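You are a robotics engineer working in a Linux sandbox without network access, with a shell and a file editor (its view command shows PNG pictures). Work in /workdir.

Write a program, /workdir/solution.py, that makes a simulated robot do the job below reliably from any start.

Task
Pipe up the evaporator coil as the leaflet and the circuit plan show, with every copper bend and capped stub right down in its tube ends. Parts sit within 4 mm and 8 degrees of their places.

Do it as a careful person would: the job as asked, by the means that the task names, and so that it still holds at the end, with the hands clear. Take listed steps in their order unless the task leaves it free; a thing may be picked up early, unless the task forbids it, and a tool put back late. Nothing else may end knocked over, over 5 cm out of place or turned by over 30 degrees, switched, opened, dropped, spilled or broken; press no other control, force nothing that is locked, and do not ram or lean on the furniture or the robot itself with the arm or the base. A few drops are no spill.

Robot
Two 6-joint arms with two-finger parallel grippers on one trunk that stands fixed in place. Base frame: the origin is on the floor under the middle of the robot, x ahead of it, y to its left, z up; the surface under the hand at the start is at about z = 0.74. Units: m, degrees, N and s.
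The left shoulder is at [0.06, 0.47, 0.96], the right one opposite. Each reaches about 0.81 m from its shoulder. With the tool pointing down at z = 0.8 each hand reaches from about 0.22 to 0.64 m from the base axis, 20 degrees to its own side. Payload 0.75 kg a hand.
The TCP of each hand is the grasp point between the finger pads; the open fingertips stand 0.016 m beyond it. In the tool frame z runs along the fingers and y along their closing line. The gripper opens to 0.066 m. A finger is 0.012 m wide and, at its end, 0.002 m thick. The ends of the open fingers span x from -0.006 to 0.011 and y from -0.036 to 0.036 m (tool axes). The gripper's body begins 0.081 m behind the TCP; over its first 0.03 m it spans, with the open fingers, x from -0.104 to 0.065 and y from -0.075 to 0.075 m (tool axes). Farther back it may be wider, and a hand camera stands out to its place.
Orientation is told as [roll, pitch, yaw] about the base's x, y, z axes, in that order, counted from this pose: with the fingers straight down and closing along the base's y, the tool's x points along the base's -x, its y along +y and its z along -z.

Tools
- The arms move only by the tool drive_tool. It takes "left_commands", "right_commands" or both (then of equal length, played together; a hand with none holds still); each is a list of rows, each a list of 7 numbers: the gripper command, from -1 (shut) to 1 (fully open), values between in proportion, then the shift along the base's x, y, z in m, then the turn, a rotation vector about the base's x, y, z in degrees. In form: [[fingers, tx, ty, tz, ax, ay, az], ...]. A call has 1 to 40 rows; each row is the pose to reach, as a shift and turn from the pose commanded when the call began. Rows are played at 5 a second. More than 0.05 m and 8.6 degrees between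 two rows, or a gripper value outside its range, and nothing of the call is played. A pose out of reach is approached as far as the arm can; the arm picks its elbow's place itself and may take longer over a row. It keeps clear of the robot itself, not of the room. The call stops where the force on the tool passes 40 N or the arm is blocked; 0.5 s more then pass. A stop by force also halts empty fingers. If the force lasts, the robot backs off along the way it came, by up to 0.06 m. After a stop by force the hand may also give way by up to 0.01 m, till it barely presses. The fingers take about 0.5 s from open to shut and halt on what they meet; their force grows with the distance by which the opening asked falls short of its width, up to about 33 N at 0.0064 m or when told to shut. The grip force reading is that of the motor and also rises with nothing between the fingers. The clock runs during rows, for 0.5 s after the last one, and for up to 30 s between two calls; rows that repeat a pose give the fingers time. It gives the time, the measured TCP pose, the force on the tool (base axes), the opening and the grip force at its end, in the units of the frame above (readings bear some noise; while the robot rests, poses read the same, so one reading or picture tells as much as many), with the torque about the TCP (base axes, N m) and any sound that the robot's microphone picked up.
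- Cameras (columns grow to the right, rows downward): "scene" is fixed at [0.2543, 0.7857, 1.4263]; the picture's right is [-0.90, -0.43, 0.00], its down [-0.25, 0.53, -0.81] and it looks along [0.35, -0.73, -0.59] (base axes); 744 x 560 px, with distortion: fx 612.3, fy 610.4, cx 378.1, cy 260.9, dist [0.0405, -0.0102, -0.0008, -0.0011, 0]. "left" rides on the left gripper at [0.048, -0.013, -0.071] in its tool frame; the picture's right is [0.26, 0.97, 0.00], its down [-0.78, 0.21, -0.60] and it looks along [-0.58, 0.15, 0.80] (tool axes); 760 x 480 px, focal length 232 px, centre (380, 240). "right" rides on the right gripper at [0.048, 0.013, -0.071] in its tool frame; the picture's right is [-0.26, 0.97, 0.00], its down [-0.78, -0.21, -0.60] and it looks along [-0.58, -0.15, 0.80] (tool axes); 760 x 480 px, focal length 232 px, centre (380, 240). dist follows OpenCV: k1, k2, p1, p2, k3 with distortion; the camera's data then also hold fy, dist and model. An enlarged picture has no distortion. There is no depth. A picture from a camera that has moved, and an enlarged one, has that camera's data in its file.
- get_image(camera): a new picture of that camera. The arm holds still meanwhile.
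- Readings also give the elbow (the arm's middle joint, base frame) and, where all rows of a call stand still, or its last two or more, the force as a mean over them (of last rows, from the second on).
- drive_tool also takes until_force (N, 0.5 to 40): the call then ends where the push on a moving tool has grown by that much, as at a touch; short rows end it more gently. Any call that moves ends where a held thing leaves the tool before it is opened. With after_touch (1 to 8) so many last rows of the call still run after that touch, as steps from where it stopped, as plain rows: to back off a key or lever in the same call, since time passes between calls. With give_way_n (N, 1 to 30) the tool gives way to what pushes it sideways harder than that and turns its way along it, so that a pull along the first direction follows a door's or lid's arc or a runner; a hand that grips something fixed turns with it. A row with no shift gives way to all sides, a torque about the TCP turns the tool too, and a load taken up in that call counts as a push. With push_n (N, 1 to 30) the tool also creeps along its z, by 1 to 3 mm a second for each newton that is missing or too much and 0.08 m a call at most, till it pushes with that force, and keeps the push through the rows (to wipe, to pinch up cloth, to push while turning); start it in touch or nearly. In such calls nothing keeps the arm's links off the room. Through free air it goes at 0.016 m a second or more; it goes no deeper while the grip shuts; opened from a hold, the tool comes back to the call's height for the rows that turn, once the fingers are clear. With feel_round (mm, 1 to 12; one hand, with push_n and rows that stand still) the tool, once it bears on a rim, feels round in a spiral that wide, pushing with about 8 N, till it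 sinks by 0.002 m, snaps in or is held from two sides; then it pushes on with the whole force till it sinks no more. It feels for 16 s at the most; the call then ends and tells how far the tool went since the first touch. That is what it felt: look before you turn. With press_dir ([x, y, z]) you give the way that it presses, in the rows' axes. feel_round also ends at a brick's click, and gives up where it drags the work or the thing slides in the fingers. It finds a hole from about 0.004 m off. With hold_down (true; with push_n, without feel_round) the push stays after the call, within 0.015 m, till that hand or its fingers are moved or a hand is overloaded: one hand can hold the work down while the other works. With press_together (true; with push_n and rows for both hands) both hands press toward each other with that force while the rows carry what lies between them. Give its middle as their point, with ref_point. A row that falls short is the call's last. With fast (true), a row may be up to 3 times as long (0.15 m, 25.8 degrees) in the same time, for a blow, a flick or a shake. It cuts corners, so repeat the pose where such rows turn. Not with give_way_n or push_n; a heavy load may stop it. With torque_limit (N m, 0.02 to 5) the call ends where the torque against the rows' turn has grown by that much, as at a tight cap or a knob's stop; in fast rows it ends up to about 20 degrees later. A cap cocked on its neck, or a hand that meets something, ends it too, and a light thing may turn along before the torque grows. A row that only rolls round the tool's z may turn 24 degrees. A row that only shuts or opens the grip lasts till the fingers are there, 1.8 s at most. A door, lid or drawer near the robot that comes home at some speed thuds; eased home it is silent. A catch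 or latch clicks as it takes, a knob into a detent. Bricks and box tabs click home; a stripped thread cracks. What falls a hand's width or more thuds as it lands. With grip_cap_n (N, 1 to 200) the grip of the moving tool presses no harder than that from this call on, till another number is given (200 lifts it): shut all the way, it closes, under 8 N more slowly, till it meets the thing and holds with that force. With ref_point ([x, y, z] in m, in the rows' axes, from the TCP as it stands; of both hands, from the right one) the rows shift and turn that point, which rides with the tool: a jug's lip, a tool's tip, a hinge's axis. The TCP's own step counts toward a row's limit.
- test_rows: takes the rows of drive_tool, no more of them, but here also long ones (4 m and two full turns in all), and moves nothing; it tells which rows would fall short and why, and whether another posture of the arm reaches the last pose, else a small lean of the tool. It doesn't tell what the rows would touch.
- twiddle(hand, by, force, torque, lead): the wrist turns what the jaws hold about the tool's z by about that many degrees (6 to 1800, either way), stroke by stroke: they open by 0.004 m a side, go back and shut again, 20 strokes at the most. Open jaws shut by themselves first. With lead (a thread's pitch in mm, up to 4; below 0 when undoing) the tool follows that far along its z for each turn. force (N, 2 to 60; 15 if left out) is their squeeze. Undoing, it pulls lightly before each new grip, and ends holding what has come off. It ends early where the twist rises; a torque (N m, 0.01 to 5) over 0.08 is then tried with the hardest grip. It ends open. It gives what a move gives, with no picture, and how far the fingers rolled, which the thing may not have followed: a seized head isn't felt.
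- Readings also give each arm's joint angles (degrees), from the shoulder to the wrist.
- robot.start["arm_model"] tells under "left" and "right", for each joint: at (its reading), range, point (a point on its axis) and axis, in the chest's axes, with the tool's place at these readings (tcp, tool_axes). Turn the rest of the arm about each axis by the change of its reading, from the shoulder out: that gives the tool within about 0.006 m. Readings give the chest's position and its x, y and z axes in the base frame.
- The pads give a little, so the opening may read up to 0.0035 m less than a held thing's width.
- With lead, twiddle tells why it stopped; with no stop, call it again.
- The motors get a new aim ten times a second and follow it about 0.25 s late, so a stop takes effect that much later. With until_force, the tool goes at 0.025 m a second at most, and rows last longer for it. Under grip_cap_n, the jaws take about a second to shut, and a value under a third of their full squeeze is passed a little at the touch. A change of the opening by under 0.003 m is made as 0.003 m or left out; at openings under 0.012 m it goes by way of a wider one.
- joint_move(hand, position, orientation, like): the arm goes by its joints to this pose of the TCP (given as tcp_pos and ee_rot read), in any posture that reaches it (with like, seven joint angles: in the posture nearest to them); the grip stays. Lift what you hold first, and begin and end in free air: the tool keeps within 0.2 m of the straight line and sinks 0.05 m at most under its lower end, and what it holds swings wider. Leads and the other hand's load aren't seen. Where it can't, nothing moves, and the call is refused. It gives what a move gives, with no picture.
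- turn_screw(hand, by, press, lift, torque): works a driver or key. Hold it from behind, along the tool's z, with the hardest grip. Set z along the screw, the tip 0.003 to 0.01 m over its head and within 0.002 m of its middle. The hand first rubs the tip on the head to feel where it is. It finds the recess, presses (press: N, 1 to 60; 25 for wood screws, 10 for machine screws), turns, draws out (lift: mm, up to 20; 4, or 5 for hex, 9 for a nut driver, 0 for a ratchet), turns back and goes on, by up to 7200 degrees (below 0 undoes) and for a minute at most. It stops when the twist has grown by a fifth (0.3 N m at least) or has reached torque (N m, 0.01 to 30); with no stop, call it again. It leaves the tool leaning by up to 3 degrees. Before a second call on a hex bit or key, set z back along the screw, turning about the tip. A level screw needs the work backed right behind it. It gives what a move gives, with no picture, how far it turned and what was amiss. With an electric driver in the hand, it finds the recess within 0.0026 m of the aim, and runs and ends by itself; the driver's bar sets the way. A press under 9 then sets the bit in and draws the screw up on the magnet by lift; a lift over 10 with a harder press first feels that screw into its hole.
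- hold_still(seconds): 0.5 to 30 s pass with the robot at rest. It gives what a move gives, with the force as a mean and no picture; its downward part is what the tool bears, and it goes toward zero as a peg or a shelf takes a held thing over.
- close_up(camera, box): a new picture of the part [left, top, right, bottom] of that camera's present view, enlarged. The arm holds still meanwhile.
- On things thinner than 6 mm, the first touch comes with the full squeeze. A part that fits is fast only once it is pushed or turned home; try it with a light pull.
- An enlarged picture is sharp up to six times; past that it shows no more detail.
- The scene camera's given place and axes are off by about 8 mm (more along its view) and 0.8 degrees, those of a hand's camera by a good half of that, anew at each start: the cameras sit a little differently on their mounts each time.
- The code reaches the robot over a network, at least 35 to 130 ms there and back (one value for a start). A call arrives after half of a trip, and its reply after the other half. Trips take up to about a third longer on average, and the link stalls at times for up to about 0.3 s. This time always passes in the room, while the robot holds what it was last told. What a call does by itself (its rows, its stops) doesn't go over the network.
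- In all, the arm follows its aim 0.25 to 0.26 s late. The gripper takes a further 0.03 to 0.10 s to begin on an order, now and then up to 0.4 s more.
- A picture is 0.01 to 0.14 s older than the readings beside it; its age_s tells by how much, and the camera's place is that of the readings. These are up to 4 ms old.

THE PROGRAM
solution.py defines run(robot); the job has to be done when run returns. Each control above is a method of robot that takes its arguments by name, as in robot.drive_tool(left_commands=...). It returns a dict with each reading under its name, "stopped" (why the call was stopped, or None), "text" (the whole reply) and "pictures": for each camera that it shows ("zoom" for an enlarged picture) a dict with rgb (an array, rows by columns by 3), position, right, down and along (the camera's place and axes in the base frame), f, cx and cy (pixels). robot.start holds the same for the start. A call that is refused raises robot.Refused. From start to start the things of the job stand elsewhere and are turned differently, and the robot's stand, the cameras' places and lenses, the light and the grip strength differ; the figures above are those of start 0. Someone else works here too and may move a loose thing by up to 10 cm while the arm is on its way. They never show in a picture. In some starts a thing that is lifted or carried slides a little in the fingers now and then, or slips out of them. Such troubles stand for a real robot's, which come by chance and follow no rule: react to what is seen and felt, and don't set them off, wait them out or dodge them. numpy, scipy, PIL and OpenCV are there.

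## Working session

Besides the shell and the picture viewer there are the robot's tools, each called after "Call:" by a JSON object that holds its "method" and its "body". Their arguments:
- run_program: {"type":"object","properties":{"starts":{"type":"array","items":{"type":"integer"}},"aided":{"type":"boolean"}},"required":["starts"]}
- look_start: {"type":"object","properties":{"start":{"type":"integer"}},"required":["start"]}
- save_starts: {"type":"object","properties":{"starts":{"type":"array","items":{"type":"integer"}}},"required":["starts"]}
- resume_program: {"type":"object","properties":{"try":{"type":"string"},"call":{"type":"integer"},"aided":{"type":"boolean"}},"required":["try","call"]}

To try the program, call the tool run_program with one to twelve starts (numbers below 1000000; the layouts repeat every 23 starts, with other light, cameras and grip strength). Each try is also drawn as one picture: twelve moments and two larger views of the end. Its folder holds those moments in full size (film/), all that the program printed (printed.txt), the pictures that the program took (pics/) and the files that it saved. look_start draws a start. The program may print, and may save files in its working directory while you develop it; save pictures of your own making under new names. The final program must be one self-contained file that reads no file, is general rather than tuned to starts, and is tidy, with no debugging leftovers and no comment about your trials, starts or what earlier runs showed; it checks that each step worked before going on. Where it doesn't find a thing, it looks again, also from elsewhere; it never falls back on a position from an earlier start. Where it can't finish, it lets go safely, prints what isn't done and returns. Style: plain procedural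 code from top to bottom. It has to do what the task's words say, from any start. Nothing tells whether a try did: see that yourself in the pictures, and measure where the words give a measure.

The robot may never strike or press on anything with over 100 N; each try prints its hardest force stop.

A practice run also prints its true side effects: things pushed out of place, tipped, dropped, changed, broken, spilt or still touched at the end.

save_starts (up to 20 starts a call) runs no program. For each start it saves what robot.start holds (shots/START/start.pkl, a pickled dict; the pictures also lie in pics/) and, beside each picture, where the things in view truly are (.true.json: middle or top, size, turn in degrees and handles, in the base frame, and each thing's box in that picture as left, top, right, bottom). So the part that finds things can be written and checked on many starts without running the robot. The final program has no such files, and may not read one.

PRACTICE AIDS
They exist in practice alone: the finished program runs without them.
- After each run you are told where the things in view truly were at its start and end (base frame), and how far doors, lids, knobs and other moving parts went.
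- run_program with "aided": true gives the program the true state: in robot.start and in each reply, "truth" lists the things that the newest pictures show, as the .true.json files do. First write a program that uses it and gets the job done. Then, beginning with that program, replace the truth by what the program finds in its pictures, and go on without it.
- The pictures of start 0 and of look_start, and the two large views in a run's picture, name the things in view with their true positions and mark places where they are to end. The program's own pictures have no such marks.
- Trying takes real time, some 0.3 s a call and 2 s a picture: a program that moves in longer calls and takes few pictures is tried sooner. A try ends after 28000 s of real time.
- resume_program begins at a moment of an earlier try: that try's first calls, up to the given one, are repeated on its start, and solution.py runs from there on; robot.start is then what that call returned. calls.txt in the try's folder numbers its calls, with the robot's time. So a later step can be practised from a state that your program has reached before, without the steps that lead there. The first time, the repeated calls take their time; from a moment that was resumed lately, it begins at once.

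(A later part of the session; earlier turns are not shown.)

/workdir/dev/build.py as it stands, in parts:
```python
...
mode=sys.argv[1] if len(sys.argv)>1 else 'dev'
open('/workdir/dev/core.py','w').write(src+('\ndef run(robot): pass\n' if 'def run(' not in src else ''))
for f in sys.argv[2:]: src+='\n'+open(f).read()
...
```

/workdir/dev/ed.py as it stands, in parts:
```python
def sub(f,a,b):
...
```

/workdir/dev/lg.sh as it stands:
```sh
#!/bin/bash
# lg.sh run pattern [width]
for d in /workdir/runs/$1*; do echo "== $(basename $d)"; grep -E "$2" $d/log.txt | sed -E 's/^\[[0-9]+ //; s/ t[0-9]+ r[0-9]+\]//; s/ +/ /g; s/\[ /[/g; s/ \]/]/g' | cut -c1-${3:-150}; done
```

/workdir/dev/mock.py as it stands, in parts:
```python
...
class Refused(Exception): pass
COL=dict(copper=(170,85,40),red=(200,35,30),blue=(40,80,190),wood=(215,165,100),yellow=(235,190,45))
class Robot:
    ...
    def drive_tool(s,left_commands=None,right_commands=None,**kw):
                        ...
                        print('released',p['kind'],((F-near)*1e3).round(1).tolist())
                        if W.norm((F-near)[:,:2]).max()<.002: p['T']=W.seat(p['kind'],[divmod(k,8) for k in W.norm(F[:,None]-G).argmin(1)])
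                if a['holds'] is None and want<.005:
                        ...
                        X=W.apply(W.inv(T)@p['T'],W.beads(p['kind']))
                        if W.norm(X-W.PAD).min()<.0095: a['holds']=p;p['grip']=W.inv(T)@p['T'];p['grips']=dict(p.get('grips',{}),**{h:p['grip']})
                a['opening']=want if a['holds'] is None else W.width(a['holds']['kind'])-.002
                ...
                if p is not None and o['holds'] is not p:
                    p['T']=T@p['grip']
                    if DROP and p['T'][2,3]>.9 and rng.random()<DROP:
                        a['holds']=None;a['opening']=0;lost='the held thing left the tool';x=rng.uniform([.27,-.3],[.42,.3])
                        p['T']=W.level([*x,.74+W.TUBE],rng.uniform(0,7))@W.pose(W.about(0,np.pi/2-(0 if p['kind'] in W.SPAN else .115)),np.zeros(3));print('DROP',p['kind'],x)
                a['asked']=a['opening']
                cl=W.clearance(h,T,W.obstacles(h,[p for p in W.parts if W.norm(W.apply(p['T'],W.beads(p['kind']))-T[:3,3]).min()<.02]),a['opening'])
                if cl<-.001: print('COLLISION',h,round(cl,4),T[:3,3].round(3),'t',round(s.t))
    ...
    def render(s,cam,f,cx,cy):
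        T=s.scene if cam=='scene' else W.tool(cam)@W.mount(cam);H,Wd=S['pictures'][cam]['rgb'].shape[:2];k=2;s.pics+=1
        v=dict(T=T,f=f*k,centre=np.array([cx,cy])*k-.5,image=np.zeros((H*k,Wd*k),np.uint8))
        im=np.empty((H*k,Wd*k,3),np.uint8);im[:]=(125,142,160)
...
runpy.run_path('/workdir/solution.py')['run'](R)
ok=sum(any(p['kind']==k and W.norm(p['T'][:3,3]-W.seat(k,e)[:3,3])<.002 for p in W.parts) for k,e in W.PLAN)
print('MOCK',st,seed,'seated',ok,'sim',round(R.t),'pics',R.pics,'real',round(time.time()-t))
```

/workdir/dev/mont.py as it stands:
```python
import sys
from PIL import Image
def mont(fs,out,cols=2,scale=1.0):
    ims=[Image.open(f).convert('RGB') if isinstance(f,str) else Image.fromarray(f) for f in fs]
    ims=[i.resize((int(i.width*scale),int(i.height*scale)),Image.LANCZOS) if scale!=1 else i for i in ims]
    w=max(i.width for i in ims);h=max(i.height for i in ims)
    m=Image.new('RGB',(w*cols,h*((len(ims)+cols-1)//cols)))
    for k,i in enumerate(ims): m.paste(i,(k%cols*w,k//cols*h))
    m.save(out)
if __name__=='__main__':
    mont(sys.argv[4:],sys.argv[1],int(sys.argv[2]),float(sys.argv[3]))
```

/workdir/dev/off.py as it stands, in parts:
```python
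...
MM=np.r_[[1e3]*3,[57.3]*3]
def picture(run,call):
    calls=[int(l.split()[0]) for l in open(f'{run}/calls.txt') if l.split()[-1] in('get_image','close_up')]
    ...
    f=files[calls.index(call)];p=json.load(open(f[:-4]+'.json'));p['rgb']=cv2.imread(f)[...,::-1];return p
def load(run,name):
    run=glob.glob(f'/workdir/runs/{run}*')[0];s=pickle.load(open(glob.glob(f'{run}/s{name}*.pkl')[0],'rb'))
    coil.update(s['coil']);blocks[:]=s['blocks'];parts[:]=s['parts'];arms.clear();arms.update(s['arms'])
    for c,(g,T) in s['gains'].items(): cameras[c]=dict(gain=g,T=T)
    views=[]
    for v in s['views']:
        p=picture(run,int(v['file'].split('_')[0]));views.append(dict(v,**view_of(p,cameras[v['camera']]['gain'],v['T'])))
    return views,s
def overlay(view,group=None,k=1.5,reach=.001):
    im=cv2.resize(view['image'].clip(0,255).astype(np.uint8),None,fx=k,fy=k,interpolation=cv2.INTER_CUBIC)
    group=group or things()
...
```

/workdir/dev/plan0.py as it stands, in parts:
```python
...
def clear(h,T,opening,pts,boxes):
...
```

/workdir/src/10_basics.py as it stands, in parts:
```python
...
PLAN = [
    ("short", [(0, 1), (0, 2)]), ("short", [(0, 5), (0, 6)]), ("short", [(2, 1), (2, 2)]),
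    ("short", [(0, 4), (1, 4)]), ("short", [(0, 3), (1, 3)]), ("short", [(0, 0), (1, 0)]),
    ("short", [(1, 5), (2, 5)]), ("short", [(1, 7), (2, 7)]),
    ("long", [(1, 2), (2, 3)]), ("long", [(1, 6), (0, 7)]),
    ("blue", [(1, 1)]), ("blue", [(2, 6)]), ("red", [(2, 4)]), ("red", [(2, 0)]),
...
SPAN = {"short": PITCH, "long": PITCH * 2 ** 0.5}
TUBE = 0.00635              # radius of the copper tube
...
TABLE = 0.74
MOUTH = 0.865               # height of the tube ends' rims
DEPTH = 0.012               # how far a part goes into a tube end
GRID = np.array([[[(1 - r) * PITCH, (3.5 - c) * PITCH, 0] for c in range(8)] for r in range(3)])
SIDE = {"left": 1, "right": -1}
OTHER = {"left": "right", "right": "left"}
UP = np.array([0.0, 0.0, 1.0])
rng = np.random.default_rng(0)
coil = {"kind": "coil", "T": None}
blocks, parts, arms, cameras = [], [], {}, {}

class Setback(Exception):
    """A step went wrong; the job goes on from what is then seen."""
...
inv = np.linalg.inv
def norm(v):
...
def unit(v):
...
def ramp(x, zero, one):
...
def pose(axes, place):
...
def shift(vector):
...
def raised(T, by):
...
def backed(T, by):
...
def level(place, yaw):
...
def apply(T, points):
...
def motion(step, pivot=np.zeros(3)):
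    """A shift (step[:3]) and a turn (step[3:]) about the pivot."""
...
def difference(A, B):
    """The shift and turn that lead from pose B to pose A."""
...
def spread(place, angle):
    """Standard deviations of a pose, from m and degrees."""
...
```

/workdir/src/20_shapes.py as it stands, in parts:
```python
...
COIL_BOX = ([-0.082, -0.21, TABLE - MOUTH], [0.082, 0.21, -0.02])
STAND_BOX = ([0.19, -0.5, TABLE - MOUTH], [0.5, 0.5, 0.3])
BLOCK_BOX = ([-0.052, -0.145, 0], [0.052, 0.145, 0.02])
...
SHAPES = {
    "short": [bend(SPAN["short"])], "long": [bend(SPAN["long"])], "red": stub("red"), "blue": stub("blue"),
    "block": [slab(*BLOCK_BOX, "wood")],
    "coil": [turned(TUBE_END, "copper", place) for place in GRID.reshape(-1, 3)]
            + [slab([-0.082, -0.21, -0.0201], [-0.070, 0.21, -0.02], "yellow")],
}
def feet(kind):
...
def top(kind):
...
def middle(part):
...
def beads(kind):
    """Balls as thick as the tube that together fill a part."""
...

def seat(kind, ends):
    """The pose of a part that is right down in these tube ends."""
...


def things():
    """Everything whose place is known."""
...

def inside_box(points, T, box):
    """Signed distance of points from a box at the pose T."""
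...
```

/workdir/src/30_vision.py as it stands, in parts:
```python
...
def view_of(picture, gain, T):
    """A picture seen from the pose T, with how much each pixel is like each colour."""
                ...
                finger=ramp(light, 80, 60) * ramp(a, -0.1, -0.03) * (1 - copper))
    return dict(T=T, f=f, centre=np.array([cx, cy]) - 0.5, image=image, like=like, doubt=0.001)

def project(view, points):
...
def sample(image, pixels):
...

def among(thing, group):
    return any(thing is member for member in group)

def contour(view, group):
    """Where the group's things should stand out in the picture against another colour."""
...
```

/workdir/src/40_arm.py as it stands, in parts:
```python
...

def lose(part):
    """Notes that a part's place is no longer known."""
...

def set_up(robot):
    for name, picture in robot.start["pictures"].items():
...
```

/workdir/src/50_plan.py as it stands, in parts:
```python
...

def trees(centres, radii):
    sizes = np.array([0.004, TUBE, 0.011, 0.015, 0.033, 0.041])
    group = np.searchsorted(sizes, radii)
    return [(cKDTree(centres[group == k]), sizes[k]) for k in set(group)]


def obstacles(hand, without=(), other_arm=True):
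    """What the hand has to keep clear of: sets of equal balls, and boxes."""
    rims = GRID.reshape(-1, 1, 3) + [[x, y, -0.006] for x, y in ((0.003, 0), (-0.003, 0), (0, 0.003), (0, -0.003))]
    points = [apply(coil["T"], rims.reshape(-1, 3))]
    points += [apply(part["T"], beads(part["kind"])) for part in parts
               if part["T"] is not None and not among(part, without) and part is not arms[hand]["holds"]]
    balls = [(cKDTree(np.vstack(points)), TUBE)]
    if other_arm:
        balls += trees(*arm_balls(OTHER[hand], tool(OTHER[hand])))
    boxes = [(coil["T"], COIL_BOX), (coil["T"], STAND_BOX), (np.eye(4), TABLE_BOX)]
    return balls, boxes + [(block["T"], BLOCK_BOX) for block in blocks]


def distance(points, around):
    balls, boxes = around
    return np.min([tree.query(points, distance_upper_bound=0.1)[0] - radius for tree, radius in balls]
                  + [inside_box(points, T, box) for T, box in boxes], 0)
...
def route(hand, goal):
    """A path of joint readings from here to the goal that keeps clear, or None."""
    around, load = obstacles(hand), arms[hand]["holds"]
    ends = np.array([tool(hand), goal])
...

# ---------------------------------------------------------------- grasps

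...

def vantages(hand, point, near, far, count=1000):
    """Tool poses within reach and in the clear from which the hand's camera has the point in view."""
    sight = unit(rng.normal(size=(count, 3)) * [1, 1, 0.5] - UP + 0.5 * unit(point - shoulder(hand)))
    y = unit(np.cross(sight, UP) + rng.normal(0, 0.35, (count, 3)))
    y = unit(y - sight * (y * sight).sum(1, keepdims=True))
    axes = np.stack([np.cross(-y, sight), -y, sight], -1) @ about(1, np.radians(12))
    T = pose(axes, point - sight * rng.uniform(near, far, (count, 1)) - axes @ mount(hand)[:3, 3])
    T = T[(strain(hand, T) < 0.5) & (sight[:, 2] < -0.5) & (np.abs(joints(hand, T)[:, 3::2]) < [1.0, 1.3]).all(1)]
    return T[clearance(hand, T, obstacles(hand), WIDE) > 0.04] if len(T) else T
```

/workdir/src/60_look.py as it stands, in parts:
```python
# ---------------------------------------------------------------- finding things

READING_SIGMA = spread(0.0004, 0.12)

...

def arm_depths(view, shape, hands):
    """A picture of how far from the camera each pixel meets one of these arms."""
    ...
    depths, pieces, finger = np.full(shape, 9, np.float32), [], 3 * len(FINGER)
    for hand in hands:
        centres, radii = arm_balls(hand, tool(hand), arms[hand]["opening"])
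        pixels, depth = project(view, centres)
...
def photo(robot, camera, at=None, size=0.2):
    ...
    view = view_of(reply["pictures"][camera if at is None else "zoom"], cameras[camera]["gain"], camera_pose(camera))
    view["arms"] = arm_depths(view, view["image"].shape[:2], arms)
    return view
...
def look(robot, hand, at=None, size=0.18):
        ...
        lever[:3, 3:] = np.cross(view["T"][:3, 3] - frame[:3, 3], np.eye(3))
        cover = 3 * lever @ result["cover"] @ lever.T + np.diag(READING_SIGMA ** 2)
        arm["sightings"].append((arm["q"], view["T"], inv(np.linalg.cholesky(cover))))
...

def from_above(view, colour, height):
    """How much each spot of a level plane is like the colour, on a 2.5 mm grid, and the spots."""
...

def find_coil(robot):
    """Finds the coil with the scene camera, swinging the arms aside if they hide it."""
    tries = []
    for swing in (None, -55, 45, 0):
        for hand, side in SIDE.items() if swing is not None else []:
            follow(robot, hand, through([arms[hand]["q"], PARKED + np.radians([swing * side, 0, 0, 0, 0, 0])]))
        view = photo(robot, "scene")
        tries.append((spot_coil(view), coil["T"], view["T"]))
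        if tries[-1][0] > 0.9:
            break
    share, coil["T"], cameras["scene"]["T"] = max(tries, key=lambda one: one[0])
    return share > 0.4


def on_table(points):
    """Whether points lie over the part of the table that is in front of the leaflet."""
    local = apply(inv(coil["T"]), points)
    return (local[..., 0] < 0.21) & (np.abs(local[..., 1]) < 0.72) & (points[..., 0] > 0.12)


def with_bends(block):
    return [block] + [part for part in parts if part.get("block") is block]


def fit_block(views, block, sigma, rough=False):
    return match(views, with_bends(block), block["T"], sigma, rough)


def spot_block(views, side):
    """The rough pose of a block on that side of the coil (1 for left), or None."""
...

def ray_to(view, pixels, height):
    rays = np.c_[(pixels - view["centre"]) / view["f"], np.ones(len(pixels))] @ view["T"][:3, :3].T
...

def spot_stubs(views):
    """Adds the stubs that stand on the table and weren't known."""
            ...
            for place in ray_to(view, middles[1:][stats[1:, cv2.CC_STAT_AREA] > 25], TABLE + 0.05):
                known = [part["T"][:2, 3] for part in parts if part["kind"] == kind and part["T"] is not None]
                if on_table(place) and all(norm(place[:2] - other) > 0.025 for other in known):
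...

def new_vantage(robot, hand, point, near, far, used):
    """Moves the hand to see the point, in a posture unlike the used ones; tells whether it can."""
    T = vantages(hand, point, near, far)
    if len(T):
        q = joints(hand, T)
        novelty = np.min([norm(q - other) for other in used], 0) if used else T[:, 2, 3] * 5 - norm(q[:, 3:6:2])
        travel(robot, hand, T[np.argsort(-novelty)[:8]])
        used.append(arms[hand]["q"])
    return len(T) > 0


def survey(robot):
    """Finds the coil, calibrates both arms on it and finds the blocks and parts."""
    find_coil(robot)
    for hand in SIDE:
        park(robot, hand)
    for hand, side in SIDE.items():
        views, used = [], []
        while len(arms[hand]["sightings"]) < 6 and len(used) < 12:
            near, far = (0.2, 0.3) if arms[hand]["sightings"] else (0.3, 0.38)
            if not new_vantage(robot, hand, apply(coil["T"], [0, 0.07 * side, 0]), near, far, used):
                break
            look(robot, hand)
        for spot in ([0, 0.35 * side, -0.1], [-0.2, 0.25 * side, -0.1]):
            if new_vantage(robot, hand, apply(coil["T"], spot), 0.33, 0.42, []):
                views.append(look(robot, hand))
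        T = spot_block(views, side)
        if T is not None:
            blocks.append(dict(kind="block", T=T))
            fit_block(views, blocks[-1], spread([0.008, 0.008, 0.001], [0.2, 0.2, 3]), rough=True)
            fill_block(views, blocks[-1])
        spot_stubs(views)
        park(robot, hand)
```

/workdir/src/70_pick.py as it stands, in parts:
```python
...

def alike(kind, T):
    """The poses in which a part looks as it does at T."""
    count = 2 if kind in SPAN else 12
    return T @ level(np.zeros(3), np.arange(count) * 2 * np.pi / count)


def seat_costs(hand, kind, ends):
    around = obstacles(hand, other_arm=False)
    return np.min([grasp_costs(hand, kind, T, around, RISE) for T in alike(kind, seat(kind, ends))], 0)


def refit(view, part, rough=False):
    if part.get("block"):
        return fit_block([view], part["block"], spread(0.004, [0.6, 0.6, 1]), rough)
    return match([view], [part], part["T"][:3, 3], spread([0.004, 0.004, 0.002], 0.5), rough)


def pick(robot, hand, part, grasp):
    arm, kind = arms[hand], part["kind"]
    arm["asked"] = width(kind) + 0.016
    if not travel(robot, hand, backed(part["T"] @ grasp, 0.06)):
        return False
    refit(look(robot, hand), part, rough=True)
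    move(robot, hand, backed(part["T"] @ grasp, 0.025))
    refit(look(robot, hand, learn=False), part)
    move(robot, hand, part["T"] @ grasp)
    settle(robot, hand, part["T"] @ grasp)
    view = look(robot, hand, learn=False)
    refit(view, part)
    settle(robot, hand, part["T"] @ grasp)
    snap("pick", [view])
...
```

View /workdir/start0/pics/000_scene.png

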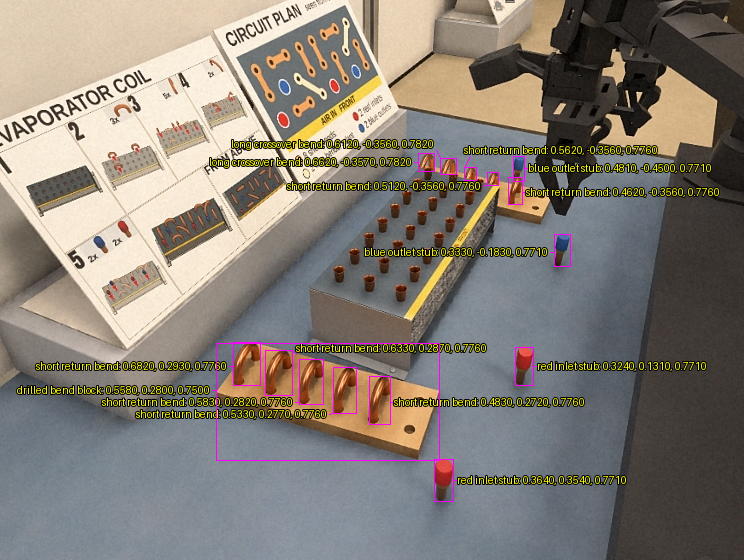

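```bash
cd /workdir && python3 dev/mont.py /tmp/m.jpg 1 0.5 runs/011_start0/v0076_low.jpg runs/011_start0/v0088_down.jpg runs/011_start0/v0198_low.jpg && dev/lg.sh 011_start0 "PICK|prior|all|truth|press|shut" 170 | head -50; cat shots/0/pics/000_scene.true.json | head -60
```

```text
== 011_start0
c52 PICK short left 0.9689845402691112 289 [14.42 0.55 50.16] [-0.64 -0.18 -0.75] [-0.07 0.98 -0.18]
c60 shut 0.011 32.9
c71 prior [-0.35 1.07 34.36 -0.55 -0.29 0.22]
c71 hover all [0.94 0.62 36.52 1.33 -2.45 0.02]
c71 truth short return bend [0.607, 0.071, 0.917] -91.0 2 [0.888, 0.946]
c76 prior [0.83 1.25 18.06 0.05 0.16 -0.06]
c76 low all [0.64 1.36 16.47 1.41 0.7 -0.04]
c76 truth short return bend [0.608, 0.073, 0.898] -91.0 3 [0.87, 0.927]
c79 press left 0 err [1.11 -0.89 6.28 -0.94 -0.51 0.34] F [-1.2, -0.5, 8.3] open 0.011 
c80 press left 5 err [0.55 -1.02 -0.89 -0.61 -0.02 0.35] F [-7.0, 2.7, 5.5] open 0.011 
c81 press left 10 err [0.95 -1.04 -1.19 -0.82 -0.08 0.42] F [7.2, -2.3, 11.9] open 0.011 
c82 press left 15 err [-1.61 -1.86 -6.46 -0.6 0.55 -0.01] F [1.7, -1.8, 11.2] open 0.0085 
c83 press left 20 err [-1.41 -1.79 -6.67 -0.61 0.41 0.23] F [-2.3, 1.2, 14.1] open 0.0085 
c84 press left 24 err [-1. -1.86 -8.75 -0.59 0.84 0.22] F [8.0, -5.2, 18.2] open 0.0083 
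c85 press left 28 err [-1.67 -1.82 -14.24 -0.39 0.98 0.38] F [4.8, -3.6, 17.2] open 0.0075 
c88 prior [-1.85 -2.8 -13.62 -0.15 1.42 0.2]
c88 down all [-1.75 -0.98 -6.3 -1.17 -0.43 -1.58]
c88 truth short return bend [0.605, 0.072, 0.882] -91.0 3 [0.853, 0.91]
c89 press left 0 err [-0.1 -0.2 0.1 -0.1 0.07 0.03] F [-4.9, 3.1, 4.7] open 0.0073 
c93 prior [-1.69 -1.22 -6.52 -1.23 -0.14 -1.72]
c93 open all [-1.14 -0.99 -6.45 -1. -0.94 -1.51]
c93 truth short return bend [0.605, 0.072, 0.882] -91.0 3 [0.853, 0.91]
c103 press left 5 err [2.09 -0.21 8.9 -1.12 -0.48 0.23] F [-8.2, 3.3, 13.3] open 0.0 
c104 press left 15 err [2.39 -0.13 8.59 -1.12 -0.56 0.5] F [-4.6, 2.0, 21.1] open 0.0 
c105 press left 24 err [2.38 -0.13 8.4 -1.32 -0.41 0.46] F [0.5, -0.6, 27.0] open 0.0 
c106 press left 30 err [1.78 0.17 8.31 -1.32 -0.27 0.32] F [-0.1, -0.9, 31.7] open 0.0 
c107 truth short return bend [0.606, 0.072, 0.881] -91.0 2 [0.853, 0.91]
c113 truth short return bend [0.605, 0.072, 0.881] -91.0 2 [0.853, 0.91]
c113 PICK short right 0.4727667134679013 575 [8.89 -0.75 53.99] [-0.48 0.17 -0.86] [-0.07 -0.98 -0.16]
c121 shut 0.009 33.3
c133 prior [-0.59 0.37 35.77 0.15 -0.33 -0.46]
c133 hover all [0.13 -1.01 39.94 -1.98 -1.74 -1.19]
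c133 truth short return bend [0.603, -0.128, 0.92] 88.0 2 [0.891, 0.95]
c138 prior [-2.41 -1.15 12.54 -0.66 0.69 -0.18]
c138 low all [-2.23 -0.98 10.34 -0.62 0.8 -0.38]
c138 truth short return bend [0.601, -0.129, 0.892] 89.0 1 [0.864, 0.921]
c141 press right 0 err [1.12 0.23 5.72 0.62 -0.13 -0.18] F [-5.7, -2.0, 6.7] open 0.009 
c142 press right 5 err [1.31 0.53 2.04 0.62 -0.05 -0.23] F [-4.4, -1.4, 9.0] open 0.0085 
c143 press right 10 err [-0.12 0.61 -2.81 0.32 0.46 -0.01] F [-10.7, -3.6, 8.3] open 0.0085 
c144 press right 15 err [-0.12 0.71 -4.02 0.42 0.37 -0.17] F [0.5, 1.2, 13.1] open 0.0083 
c145 press right 20 err [-0.12 0.62 -4.21 0.62 0.46 -0.22] F [-1.4, 0.9, 16.0] open 0.0083 
c146 press right 24 err [0.18 0.53 -4.8 0.62 0.46 -0.22] F [8.4, 4.0, 20.6] open 0.0083 
c147 press right 28 err [-0.56 -0.79 -14.54 -0.08 1.14 -0.1] F [-1.7, 0.4, 15.1] open 0.007 
c150 prior [-2.01 -0.18 -14.48 0.24 1.13 0.05]
c150 down all [-0.01 -0.07 -8.35 0.07 -0.54 -0.08]
c150 truth short return bend [0.602, -0.129, 0.882] 89.0 4 [0.853, 0.91]
c151 press right 0 err [-0.3 0.3 0.32 0.1 0.08 0.15] F [-1.9, -1.1, 3.0] open 0.007 
c155 prior [0.8 0.17 -8.12 0.23 -0.66 -0.12]
c155 open all [0.01 -0.28 -8.24 -0.62 -1.05 -0.4]
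{"time_s": 0.0, "things": [{"name": "short return bend", "centre": [0.483, 0.272, 0.776], "size": [0.065, 0.012, 0.057], "yaw": -84.0, "tilt": 0, "foot_top_z": [0.748, 0.805], "box": [369, 376, 390, 424]}, {"name": "short return bend", "centre": [0.533, 0.277, 0.776], "size": [0.065, 0.012, 0.057], "yaw": -84.0, "tilt": 0, "foot_top_z": [0.748, 0.805], "box": [333, 367, 356, 413]}, {"name": "short return bend", "centre": [0.583, 0.282, 0.776], "size": [0.065, 0.012, 0.057], "yaw": -84.0, "tilt": 0, "foot_top_z": [0.748, 0.805], "box": [299, 359, 323, 404]}, {"name": "short return bend", "centre": [0.633, 0.287, 0.776], "size": [0.065, 0.012, 0.057], "yaw": -84.0, "tilt": 0, "foot_top_z": [0.748, 0.805], "box": [265, 350, 292, 395]}, {"name": "short return bend", "centre": [0.682, 0.293, 0.776], "size": [0.065, 0.012, 0.057], "yaw": -84.0, "tilt": 0, "foot_top_z": [0.748, 0.805], "box": [233, 342, 260, 385]}, {"name": "red inlet stub", "centre": [0.364, 0.354, 0.771], "size": [0.021, 0.021, 0.062], "yaw": 62.0, "tilt": 0, "foot_top_z": [0.74, 0.802], "box": [434, 459, 453, 501]}, {"name": "red inlet stub", "centre": [0.324, 0.131, 0.771], "size": [0.021, 0.021, 0.062], "yaw": -39.0, "tilt": 0, "foot_top_z": [0.74, 0.802], "box": [515, 347, 533, 385]}, {"name": "short return bend", "centre": [0.462, -0.356, 0.776], "size": [0.065, 0.012, 0.057], "yaw": -90.0, "tilt": 0, "foot_top_z": [0.748, 0.805], "box": [508, 177, 522, 204]}, {"name": "short return bend", "centre": [0.512, -0.356, 0.776], "size": [0.065, 0.012, 0.057], "yaw": -90.0, "tilt": 0, "foot_top_z": [0.748, 0.805], "box": [487, 172, 498, 185]}, {"name": "short return bend", "centre": [0.562, -0.356, 0.776], "size": [0.065, 0.012, 0.057], "yaw": -90.0, "tilt": 0, "foot_top_z": [0.748, 0.805], "box": [464, 167, 476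, 180]}, {"name": "long crossover bend", "centre": [0.612, -0.356, 0.782], "size": [0.086, 0.012, 0.067], "yaw": -90.0, "tilt": 0, "foot_top_z": [0.748, 0.815], "box": [440, 158, 456, 174]}, {"name": "long crossover bend", "centre": [0.662, -0.357, 0.782], "size": [0.086, 0.012, 0.067], "yaw": -90.0, "tilt": 0, "foot_top_z": [0.748, 0.815], "box": [418, 153, 434, 171]}, {"name": "blue outlet stub", "centre": [0.333, -0.183, 0.771], "size": [0.021, 0.021, 0.062], "yaw": 46.0, "tilt": 0, "foot_top_z": [0.74, 0.802], "box": [554, 234, 570, 266]}, {"name": "blue outlet stub", "centre": [0.481, -0.45, 0.771], "size": [0.021, 0.021, 0.062], "yaw": -138.0, "tilt": 0, "foot_top_z": [0.74, 0.802], "box": [513, 156, 524, 181]}, {"name": "drilled bend block", "centre": [0.558, 0.28, 0.75], "size": [0.104, 0.29, 0.02], "yaw": -84.0, "tilt": 0, "foot_top_z": [0.74, 0.76], "box": [216, 343, 439, 460]}]}
```

View /tmp/m.jpg

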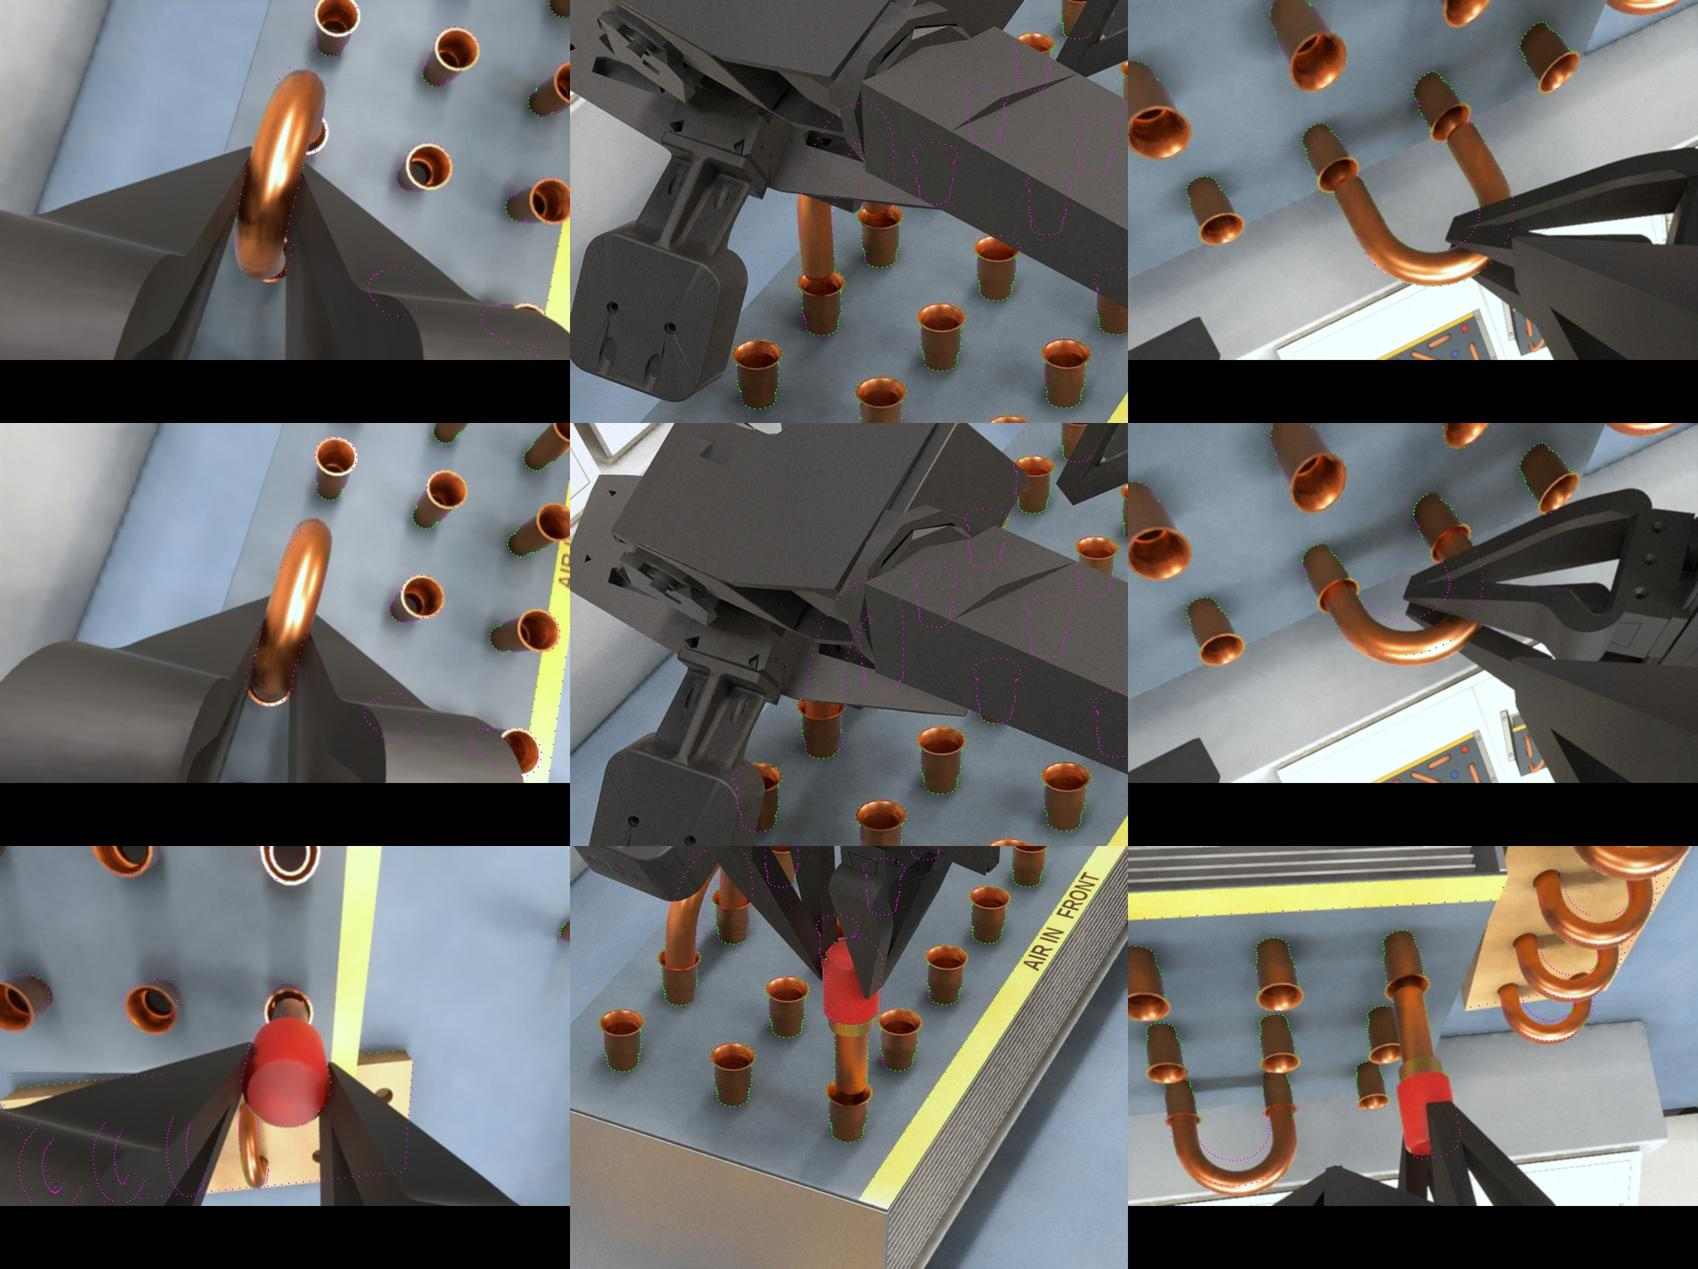

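```bash
cd /workdir && cp -r src /tmp/src_bak0 && mkdir -p bak && cp -r src bak/src0 && cat > /tmp/ed1.py <<'EOF'
import sys; sys.path.insert(0,'/workdir/dev')
from ed import *
sub('src/10_basics.py','blocks, parts, arms, cameras = [], [], {}, {}','blocks, parts, last_seen, arms, cameras = [], [], [], {}, {}')
between('src/20_shapes.py','def things():','def inside_box','''def alike(kind, T):
    """The poses in which a part looks as it does at T."""
    count = 2 if kind in SPAN else 18
    return T @ level(np.zeros(3), np.arange(count) * 2 * np.pi / count)


def tilt(part):
    return np.arccos(min(part["T"][2, 2], 1))


def off_centre(part, ends):
    """How far the part's feet are beside the middles of these tube ends, at the most."""
    places, wanted = (apply(T, feet(part["kind"]))[:, :2] for T in (part["T"], seat(ends)))
    return norm(places[:, None] - wanted).min(1).max()


def depth_in(part, ends):
    """How deep the part's higher foot is in these tube ends; not above 0 if it isn't in them."""
    return MOUTH - apply(part["T"], feet(part["kind"]))[:, 2].max() if off_centre(part, ends) < 0.004 else 0


def things():
    return [coil] + blocks + parts


def among(thing, group):
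    return any(thing is member for member in group)


''')
sub('src/20_shapes.py','def seat(kind, ends):','def seat(ends):')
between('src/30_vision.py','def among(thing, group):','def contour','')
sub('src/30_vision.py','doubt=0.001)','doubt=0.002)')
between('src/40_arm.py','def lose(part):','def set_up','''def holder():
    return next((hand for hand, arm in arms.items() if arm["holds"] is not None), None)


def lose(part):
    """Forgets a part that is no longer where it was."""
    last_seen.append(middle(part))
    parts[:] = [other for other in parts if other is not part]
    for arm in arms.values():
        if arm["holds"] is part:
            arm["holds"] = None


''')
between('src/50_plan.py','def trees(','def distance','''def trees(centres, radii):
    """Balls sorted by their size, ready for finding the nearest."""
    sizes = np.array([0.002, 0.004, TUBE, 0.008, 0.011, 0.015, 0.033, 0.041])
    group = np.searchsorted(sizes, radii)
    return [(cKDTree(centres[group == k]), sizes[k]) for k in set(group)]


def obstacles(without=None, arm=None):
    """Balls and boxes that fill all but one part, and an arm given as (hand, tool pose)."""
    rims = GRID.reshape(-1, 1, 3) + [[x, y, -0.006] for x, y in ((0.003, 0), (-0.003, 0), (0, 0.003), (0, -0.003))]
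    points = [apply(coil["T"], rims.reshape(-1, 3))]
    points += [apply(part["T"], beads(part["kind"])) for part in parts if part is not without]
    balls = [(cKDTree(np.vstack(points)), TUBE)] + (trees(*arm_balls(*arm)) if arm else [])
    boxes = [(coil["T"], COIL_BOX), (coil["T"], STAND_BOX), (np.eye(4), TABLE_BOX)]
    return balls, boxes + [(block["T"], BLOCK_BOX) for block in blocks]


def surroundings(hand):
    return obstacles(arms[hand]["holds"], (OTHER[hand], tool(OTHER[hand])))


''')
sub('src/50_plan.py','around, load = obstacles(hand), arms','around, load = surroundings(hand), arms')
between('src/50_plan.py','# ---------------------------------------------------------------- grasps',None,'''def vantages(hand, point, near, far, count=1000):
    """Tool poses within reach and in the clear from which the hand's camera has the point in view."""
    sight = unit(rng.normal(size=(count, 3)) * [1, 1, 0.5] - UP + 0.5 * unit(point - shoulder(hand)))
    y = unit(np.cross(sight, UP) + rng.normal(0, 0.35, (count, 3)))
    y = unit(y - sight * (y * sight).sum(1, keepdims=True))
    axes = np.stack([np.cross(-y, sight), -y, sight], -1) @ about(1, np.radians(12))
    T = pose(axes, point - sight * rng.uniform(near, far, (count, 1)) - axes @ mount(hand)[:3, 3])
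    T = T[(strain(hand, T) < 0.5) & (sight[:, 2] < -0.5) & (np.abs(joints(hand, T)[:, 3::2]) < [1.0, 1.3]).all(1)]
    return T[clearance(hand, T, surroundings(hand), WIDE) > 0.04] if len(T) else T


''')
between('src/60_look.py','def arm_depths','    angle =','''def arm_depths(view, shape, poses):
    """A picture of how far from the camera each pixel meets an arm, with the tools at these poses."""
''')
sub('src/60_look.py','''    for hand in hands:
        centres, radii = arm_balls(hand, tool(hand), arms''','''    for hand, T in poses.items():
        centres, radii = arm_balls(hand, T, arms''')
sub('src/60_look.py','view["image"].shape[:2], arms)','view["image"].shape[:2], {hand: tool(hand) for hand in SIDE})')
sub('src/60_look.py','result["cover"] @','result["cover"][:6, :6] @')
sub('src/60_look.py','# ---------------------------------------------------------------- finding things','# ---------------------------------------------------------------- looking')
s=open('/workdir/src/60_look.py').read()
i=s.index('def from_above');open('/workdir/src/65_find.py','w').write('# ---------------------------------------------------------------- finding things\n\n'+s[i:]);open('/workdir/src/60_look.py','w').write(s[:i]+'''def new_vantage(robot, hand, point, near, far, used):
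    """Moves the hand to see the point, in a posture unlike the used ones; tells whether it can."""
    T = vantages(hand, point, near, far)
    if len(T):
        q = joints(hand, T)
        novelty = np.min([norm(q - other) for other in used], 0) if used else T[:, 2, 3] * 5 - norm(q[:, 3:6:2])
        travel(robot, hand, T[np.argsort(-novelty)[:8]])
        used.append(arms[hand]["q"])
    return len(T) > 0


def insight(hand, poses, part):
    """What the hand's camera would tell of the part's pose, with the tools at these poses."""
    view = dict(T=poses[hand] @ mount(hand), f=1, centre=0)
    pixel, depth = project(view, middle(part))
    view.update(f=2500 * depth, centre=150 - 2500 * depth * pixel)
    view["arms"] = arm_depths(view, (300, 300), poses)
    rows = sensitivity(view, contour(view, [part]), part["T"])
    return rows.T @ rows


def watch(robot, hand, part, T):
    """Puts the hand where its camera will best see the part, when the other hand holds that at T."""
    now, part["T"] = part["T"], T
    poses = {OTHER[hand]: T @ inv(part["grip"])}
    known = np.diag(spread(0.003, 5) ** -2) + 0.1 * insight(OTHER[hand], poses, part)
    places = vantages(hand, middle(part), 0.17, 0.55, 3000)[:80]
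    blur = [np.diag(inv(known + insight(hand, {**poses, hand: place}, part)))[:5] @ [1, 1, 1, 0.002, 0.002]
            * (0.3 + norm(place[:3, 3] - T[:3, 3])) for place in places]
    part["T"] = now
    travel(robot, hand, places[np.argsort(blur)[:8]])


def measure(robot, part, home=None):
    """Finds the pose of a part with both hands' cameras. It is in a hand, at home, or in between."""
    hand, guesses = holder(), []
    views = {camera: look(robot, camera, None if camera == hand else middle(part)) for camera in SIDE}
    if home is not None:
        guesses.append((home, home, spread([0.001, 0.001, 0.005], [4, 4, 1.5])))
    if hand:
        guesses.insert(0, (part["T"], tool(hand), spread([0.003, 0.002, 0.003], [4, 5, 4])))
        guesses.append((part["T"], tool(hand), spread([0.01, 0.003, 0.01], [6, 15, 6])))
    before = part["T"]
    result = best_match(list(views.values()), [part], guesses)
    if result["count"] < 30 or result["share"] < 0.5:
        part["T"] = before
        raise Setback("the part can't be made out")
    for camera, view in views.items():
        trust(camera, view)
    if hand:
        part["grip"] = inv(tool(hand)) @ part["T"]


''')
between('src/65_find.py','def find_coil','def on_table','''def find_coil(robot):
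    """Finds the coil with the scene camera, swinging the arms aside if they hide it."""
    tries = []
    for swing in (None, -55, 45, 0):
        for hand, side in SIDE.items() if swing is not None else []:
            follow(robot, hand, through([arms[hand]["q"], PARKED + np.radians([swing * side, 0, 0, 0, 0, 0])]))
        view = photo(robot, "scene")
        tries.append((spot_coil(view), coil["T"], view["T"]))
        if tries[-1][0] > 0.9:
            break
    share, coil["T"], cameras["scene"]["T"] = max(tries, key=lambda one: one[0])
    if share < 0.4:
        raise Setback("the coil can't be found")


def learn_arm(robot, hand):
    """Looks at the coil in several postures, to learn how the arm differs from its readings."""
    sightings, used = arms[hand]["sightings"], []
    for _ in range(12):
        near, far = (0.2, 0.3) if sightings else (0.3, 0.38)
        if new_vantage(robot, hand, apply(coil["T"], [0, 0.07 * SIDE[hand], 0]), near, far, used):
            look(robot, hand)
        if len(sightings) == 6:
            break
    if len(sightings) < 4:
        raise Setback(f"the {hand} camera doesn't make out the coil")


''')
sub('src/65_find.py',' if part["kind"] == kind and part["T"] is not None]',' if part["kind"] == kind]')
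between('src/65_find.py','def ray_to','def spot_stubs','''def find_block(views, side):
    """Finds the block on that side of the coil, and the bends that stand in it."""
    T = spot_block(views, side)
    if T is not None:
        blocks[:] = [block for block in blocks if block["side"] != side]
        parts[:] = [part for part in parts if not part.get("block") or among(part["block"], blocks)]
        blocks.append(dict(kind="block", T=T, side=side))
        fit_block(views, blocks[-1], spread([0.008, 0.008, 0.001], [0.2, 0.2, 3]), rough=True)
        fill_block(views, blocks[-1])


def missing():
    """The kinds of which fewer parts are known than the plan needs."""
    needed, known = [kind for kind, _ in PLAN], [part["kind"] for part in parts]
    return [kind for kind in SHAPES if needed.count(kind) > known.count(kind)]


def ray_to(view, pixels, height):
    rays = np.c_[(pixels - view["centre"]) / view["f"], np.ones(len(pixels))] @ view["T"][:3, :3].T
    return view["T"][:3, 3] + rays * ((height - view["T"][2, 3]) / np.minimum(rays[:, 2], -1e-3))[:, None]


''')
between('src/65_find.py','def spot_stubs',None,'''def spot_stubs(views, kind):
    """Adds the stubs of this colour that stand on the table and weren't known."""
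    for view in views:
        _, _, stats, middles = cv2.connectedComponentsWithStats((view["like"][kind] > 0.5).astype(np.uint8))
        for place in ray_to(view, middles[1:][stats[1:, cv2.CC_STAT_AREA] > 25], TABLE + 0.05):
            if on_table(place) and all(norm(place - middle(part)) > 0.03 for part in parts):
                part = dict(kind=kind, T=shift(place - 0.05 * UP))
                result = match(views, [part], shift(place), spread([0.005, 0.005, 0.001], 0.3), rough=True)
                if result["count"] > 20 and result["share"] > 0.55:
                    parts.append(part)


def evidence(view, colour):
    """1 for pixels of the colour and -1 for the others, but 0 where a known thing or an arm shows."""
    bodies = [(thing, body) for thing in [coil] + parts for body in SHAPES[thing["kind"]] if "radii" in body]
    known = cv2.dilate(paint(view, bodies), np.ones((3, 3), np.uint8)) > 0
    return cv2.GaussianBlur((2 * view["like"][colour] - 1) * (~known & (view["arms"] > 1)), (0, 0), 1.2)


def spot_fallen(views, kind):
    """Adds a part of this kind that lies anyhow and anywhere, if one shows that wasn't known."""
    maps = [{colour: evidence(view, colour) for colour in ("copper", "red", "blue")} for view in views]
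    points, around = beads(kind), obstacles()
    colours = np.where((points[:, 2] > 0.035) & (kind not in SPAN), kind, "copper")

    def support(places, colour):
        return sum(sample(one[colour], project(view, places)[0])
                   * ~behind_coil(view["T"][:3, 3], places.reshape(-1, 3)).reshape(places.shape[:-1])
                   for view, one in zip(views, maps))

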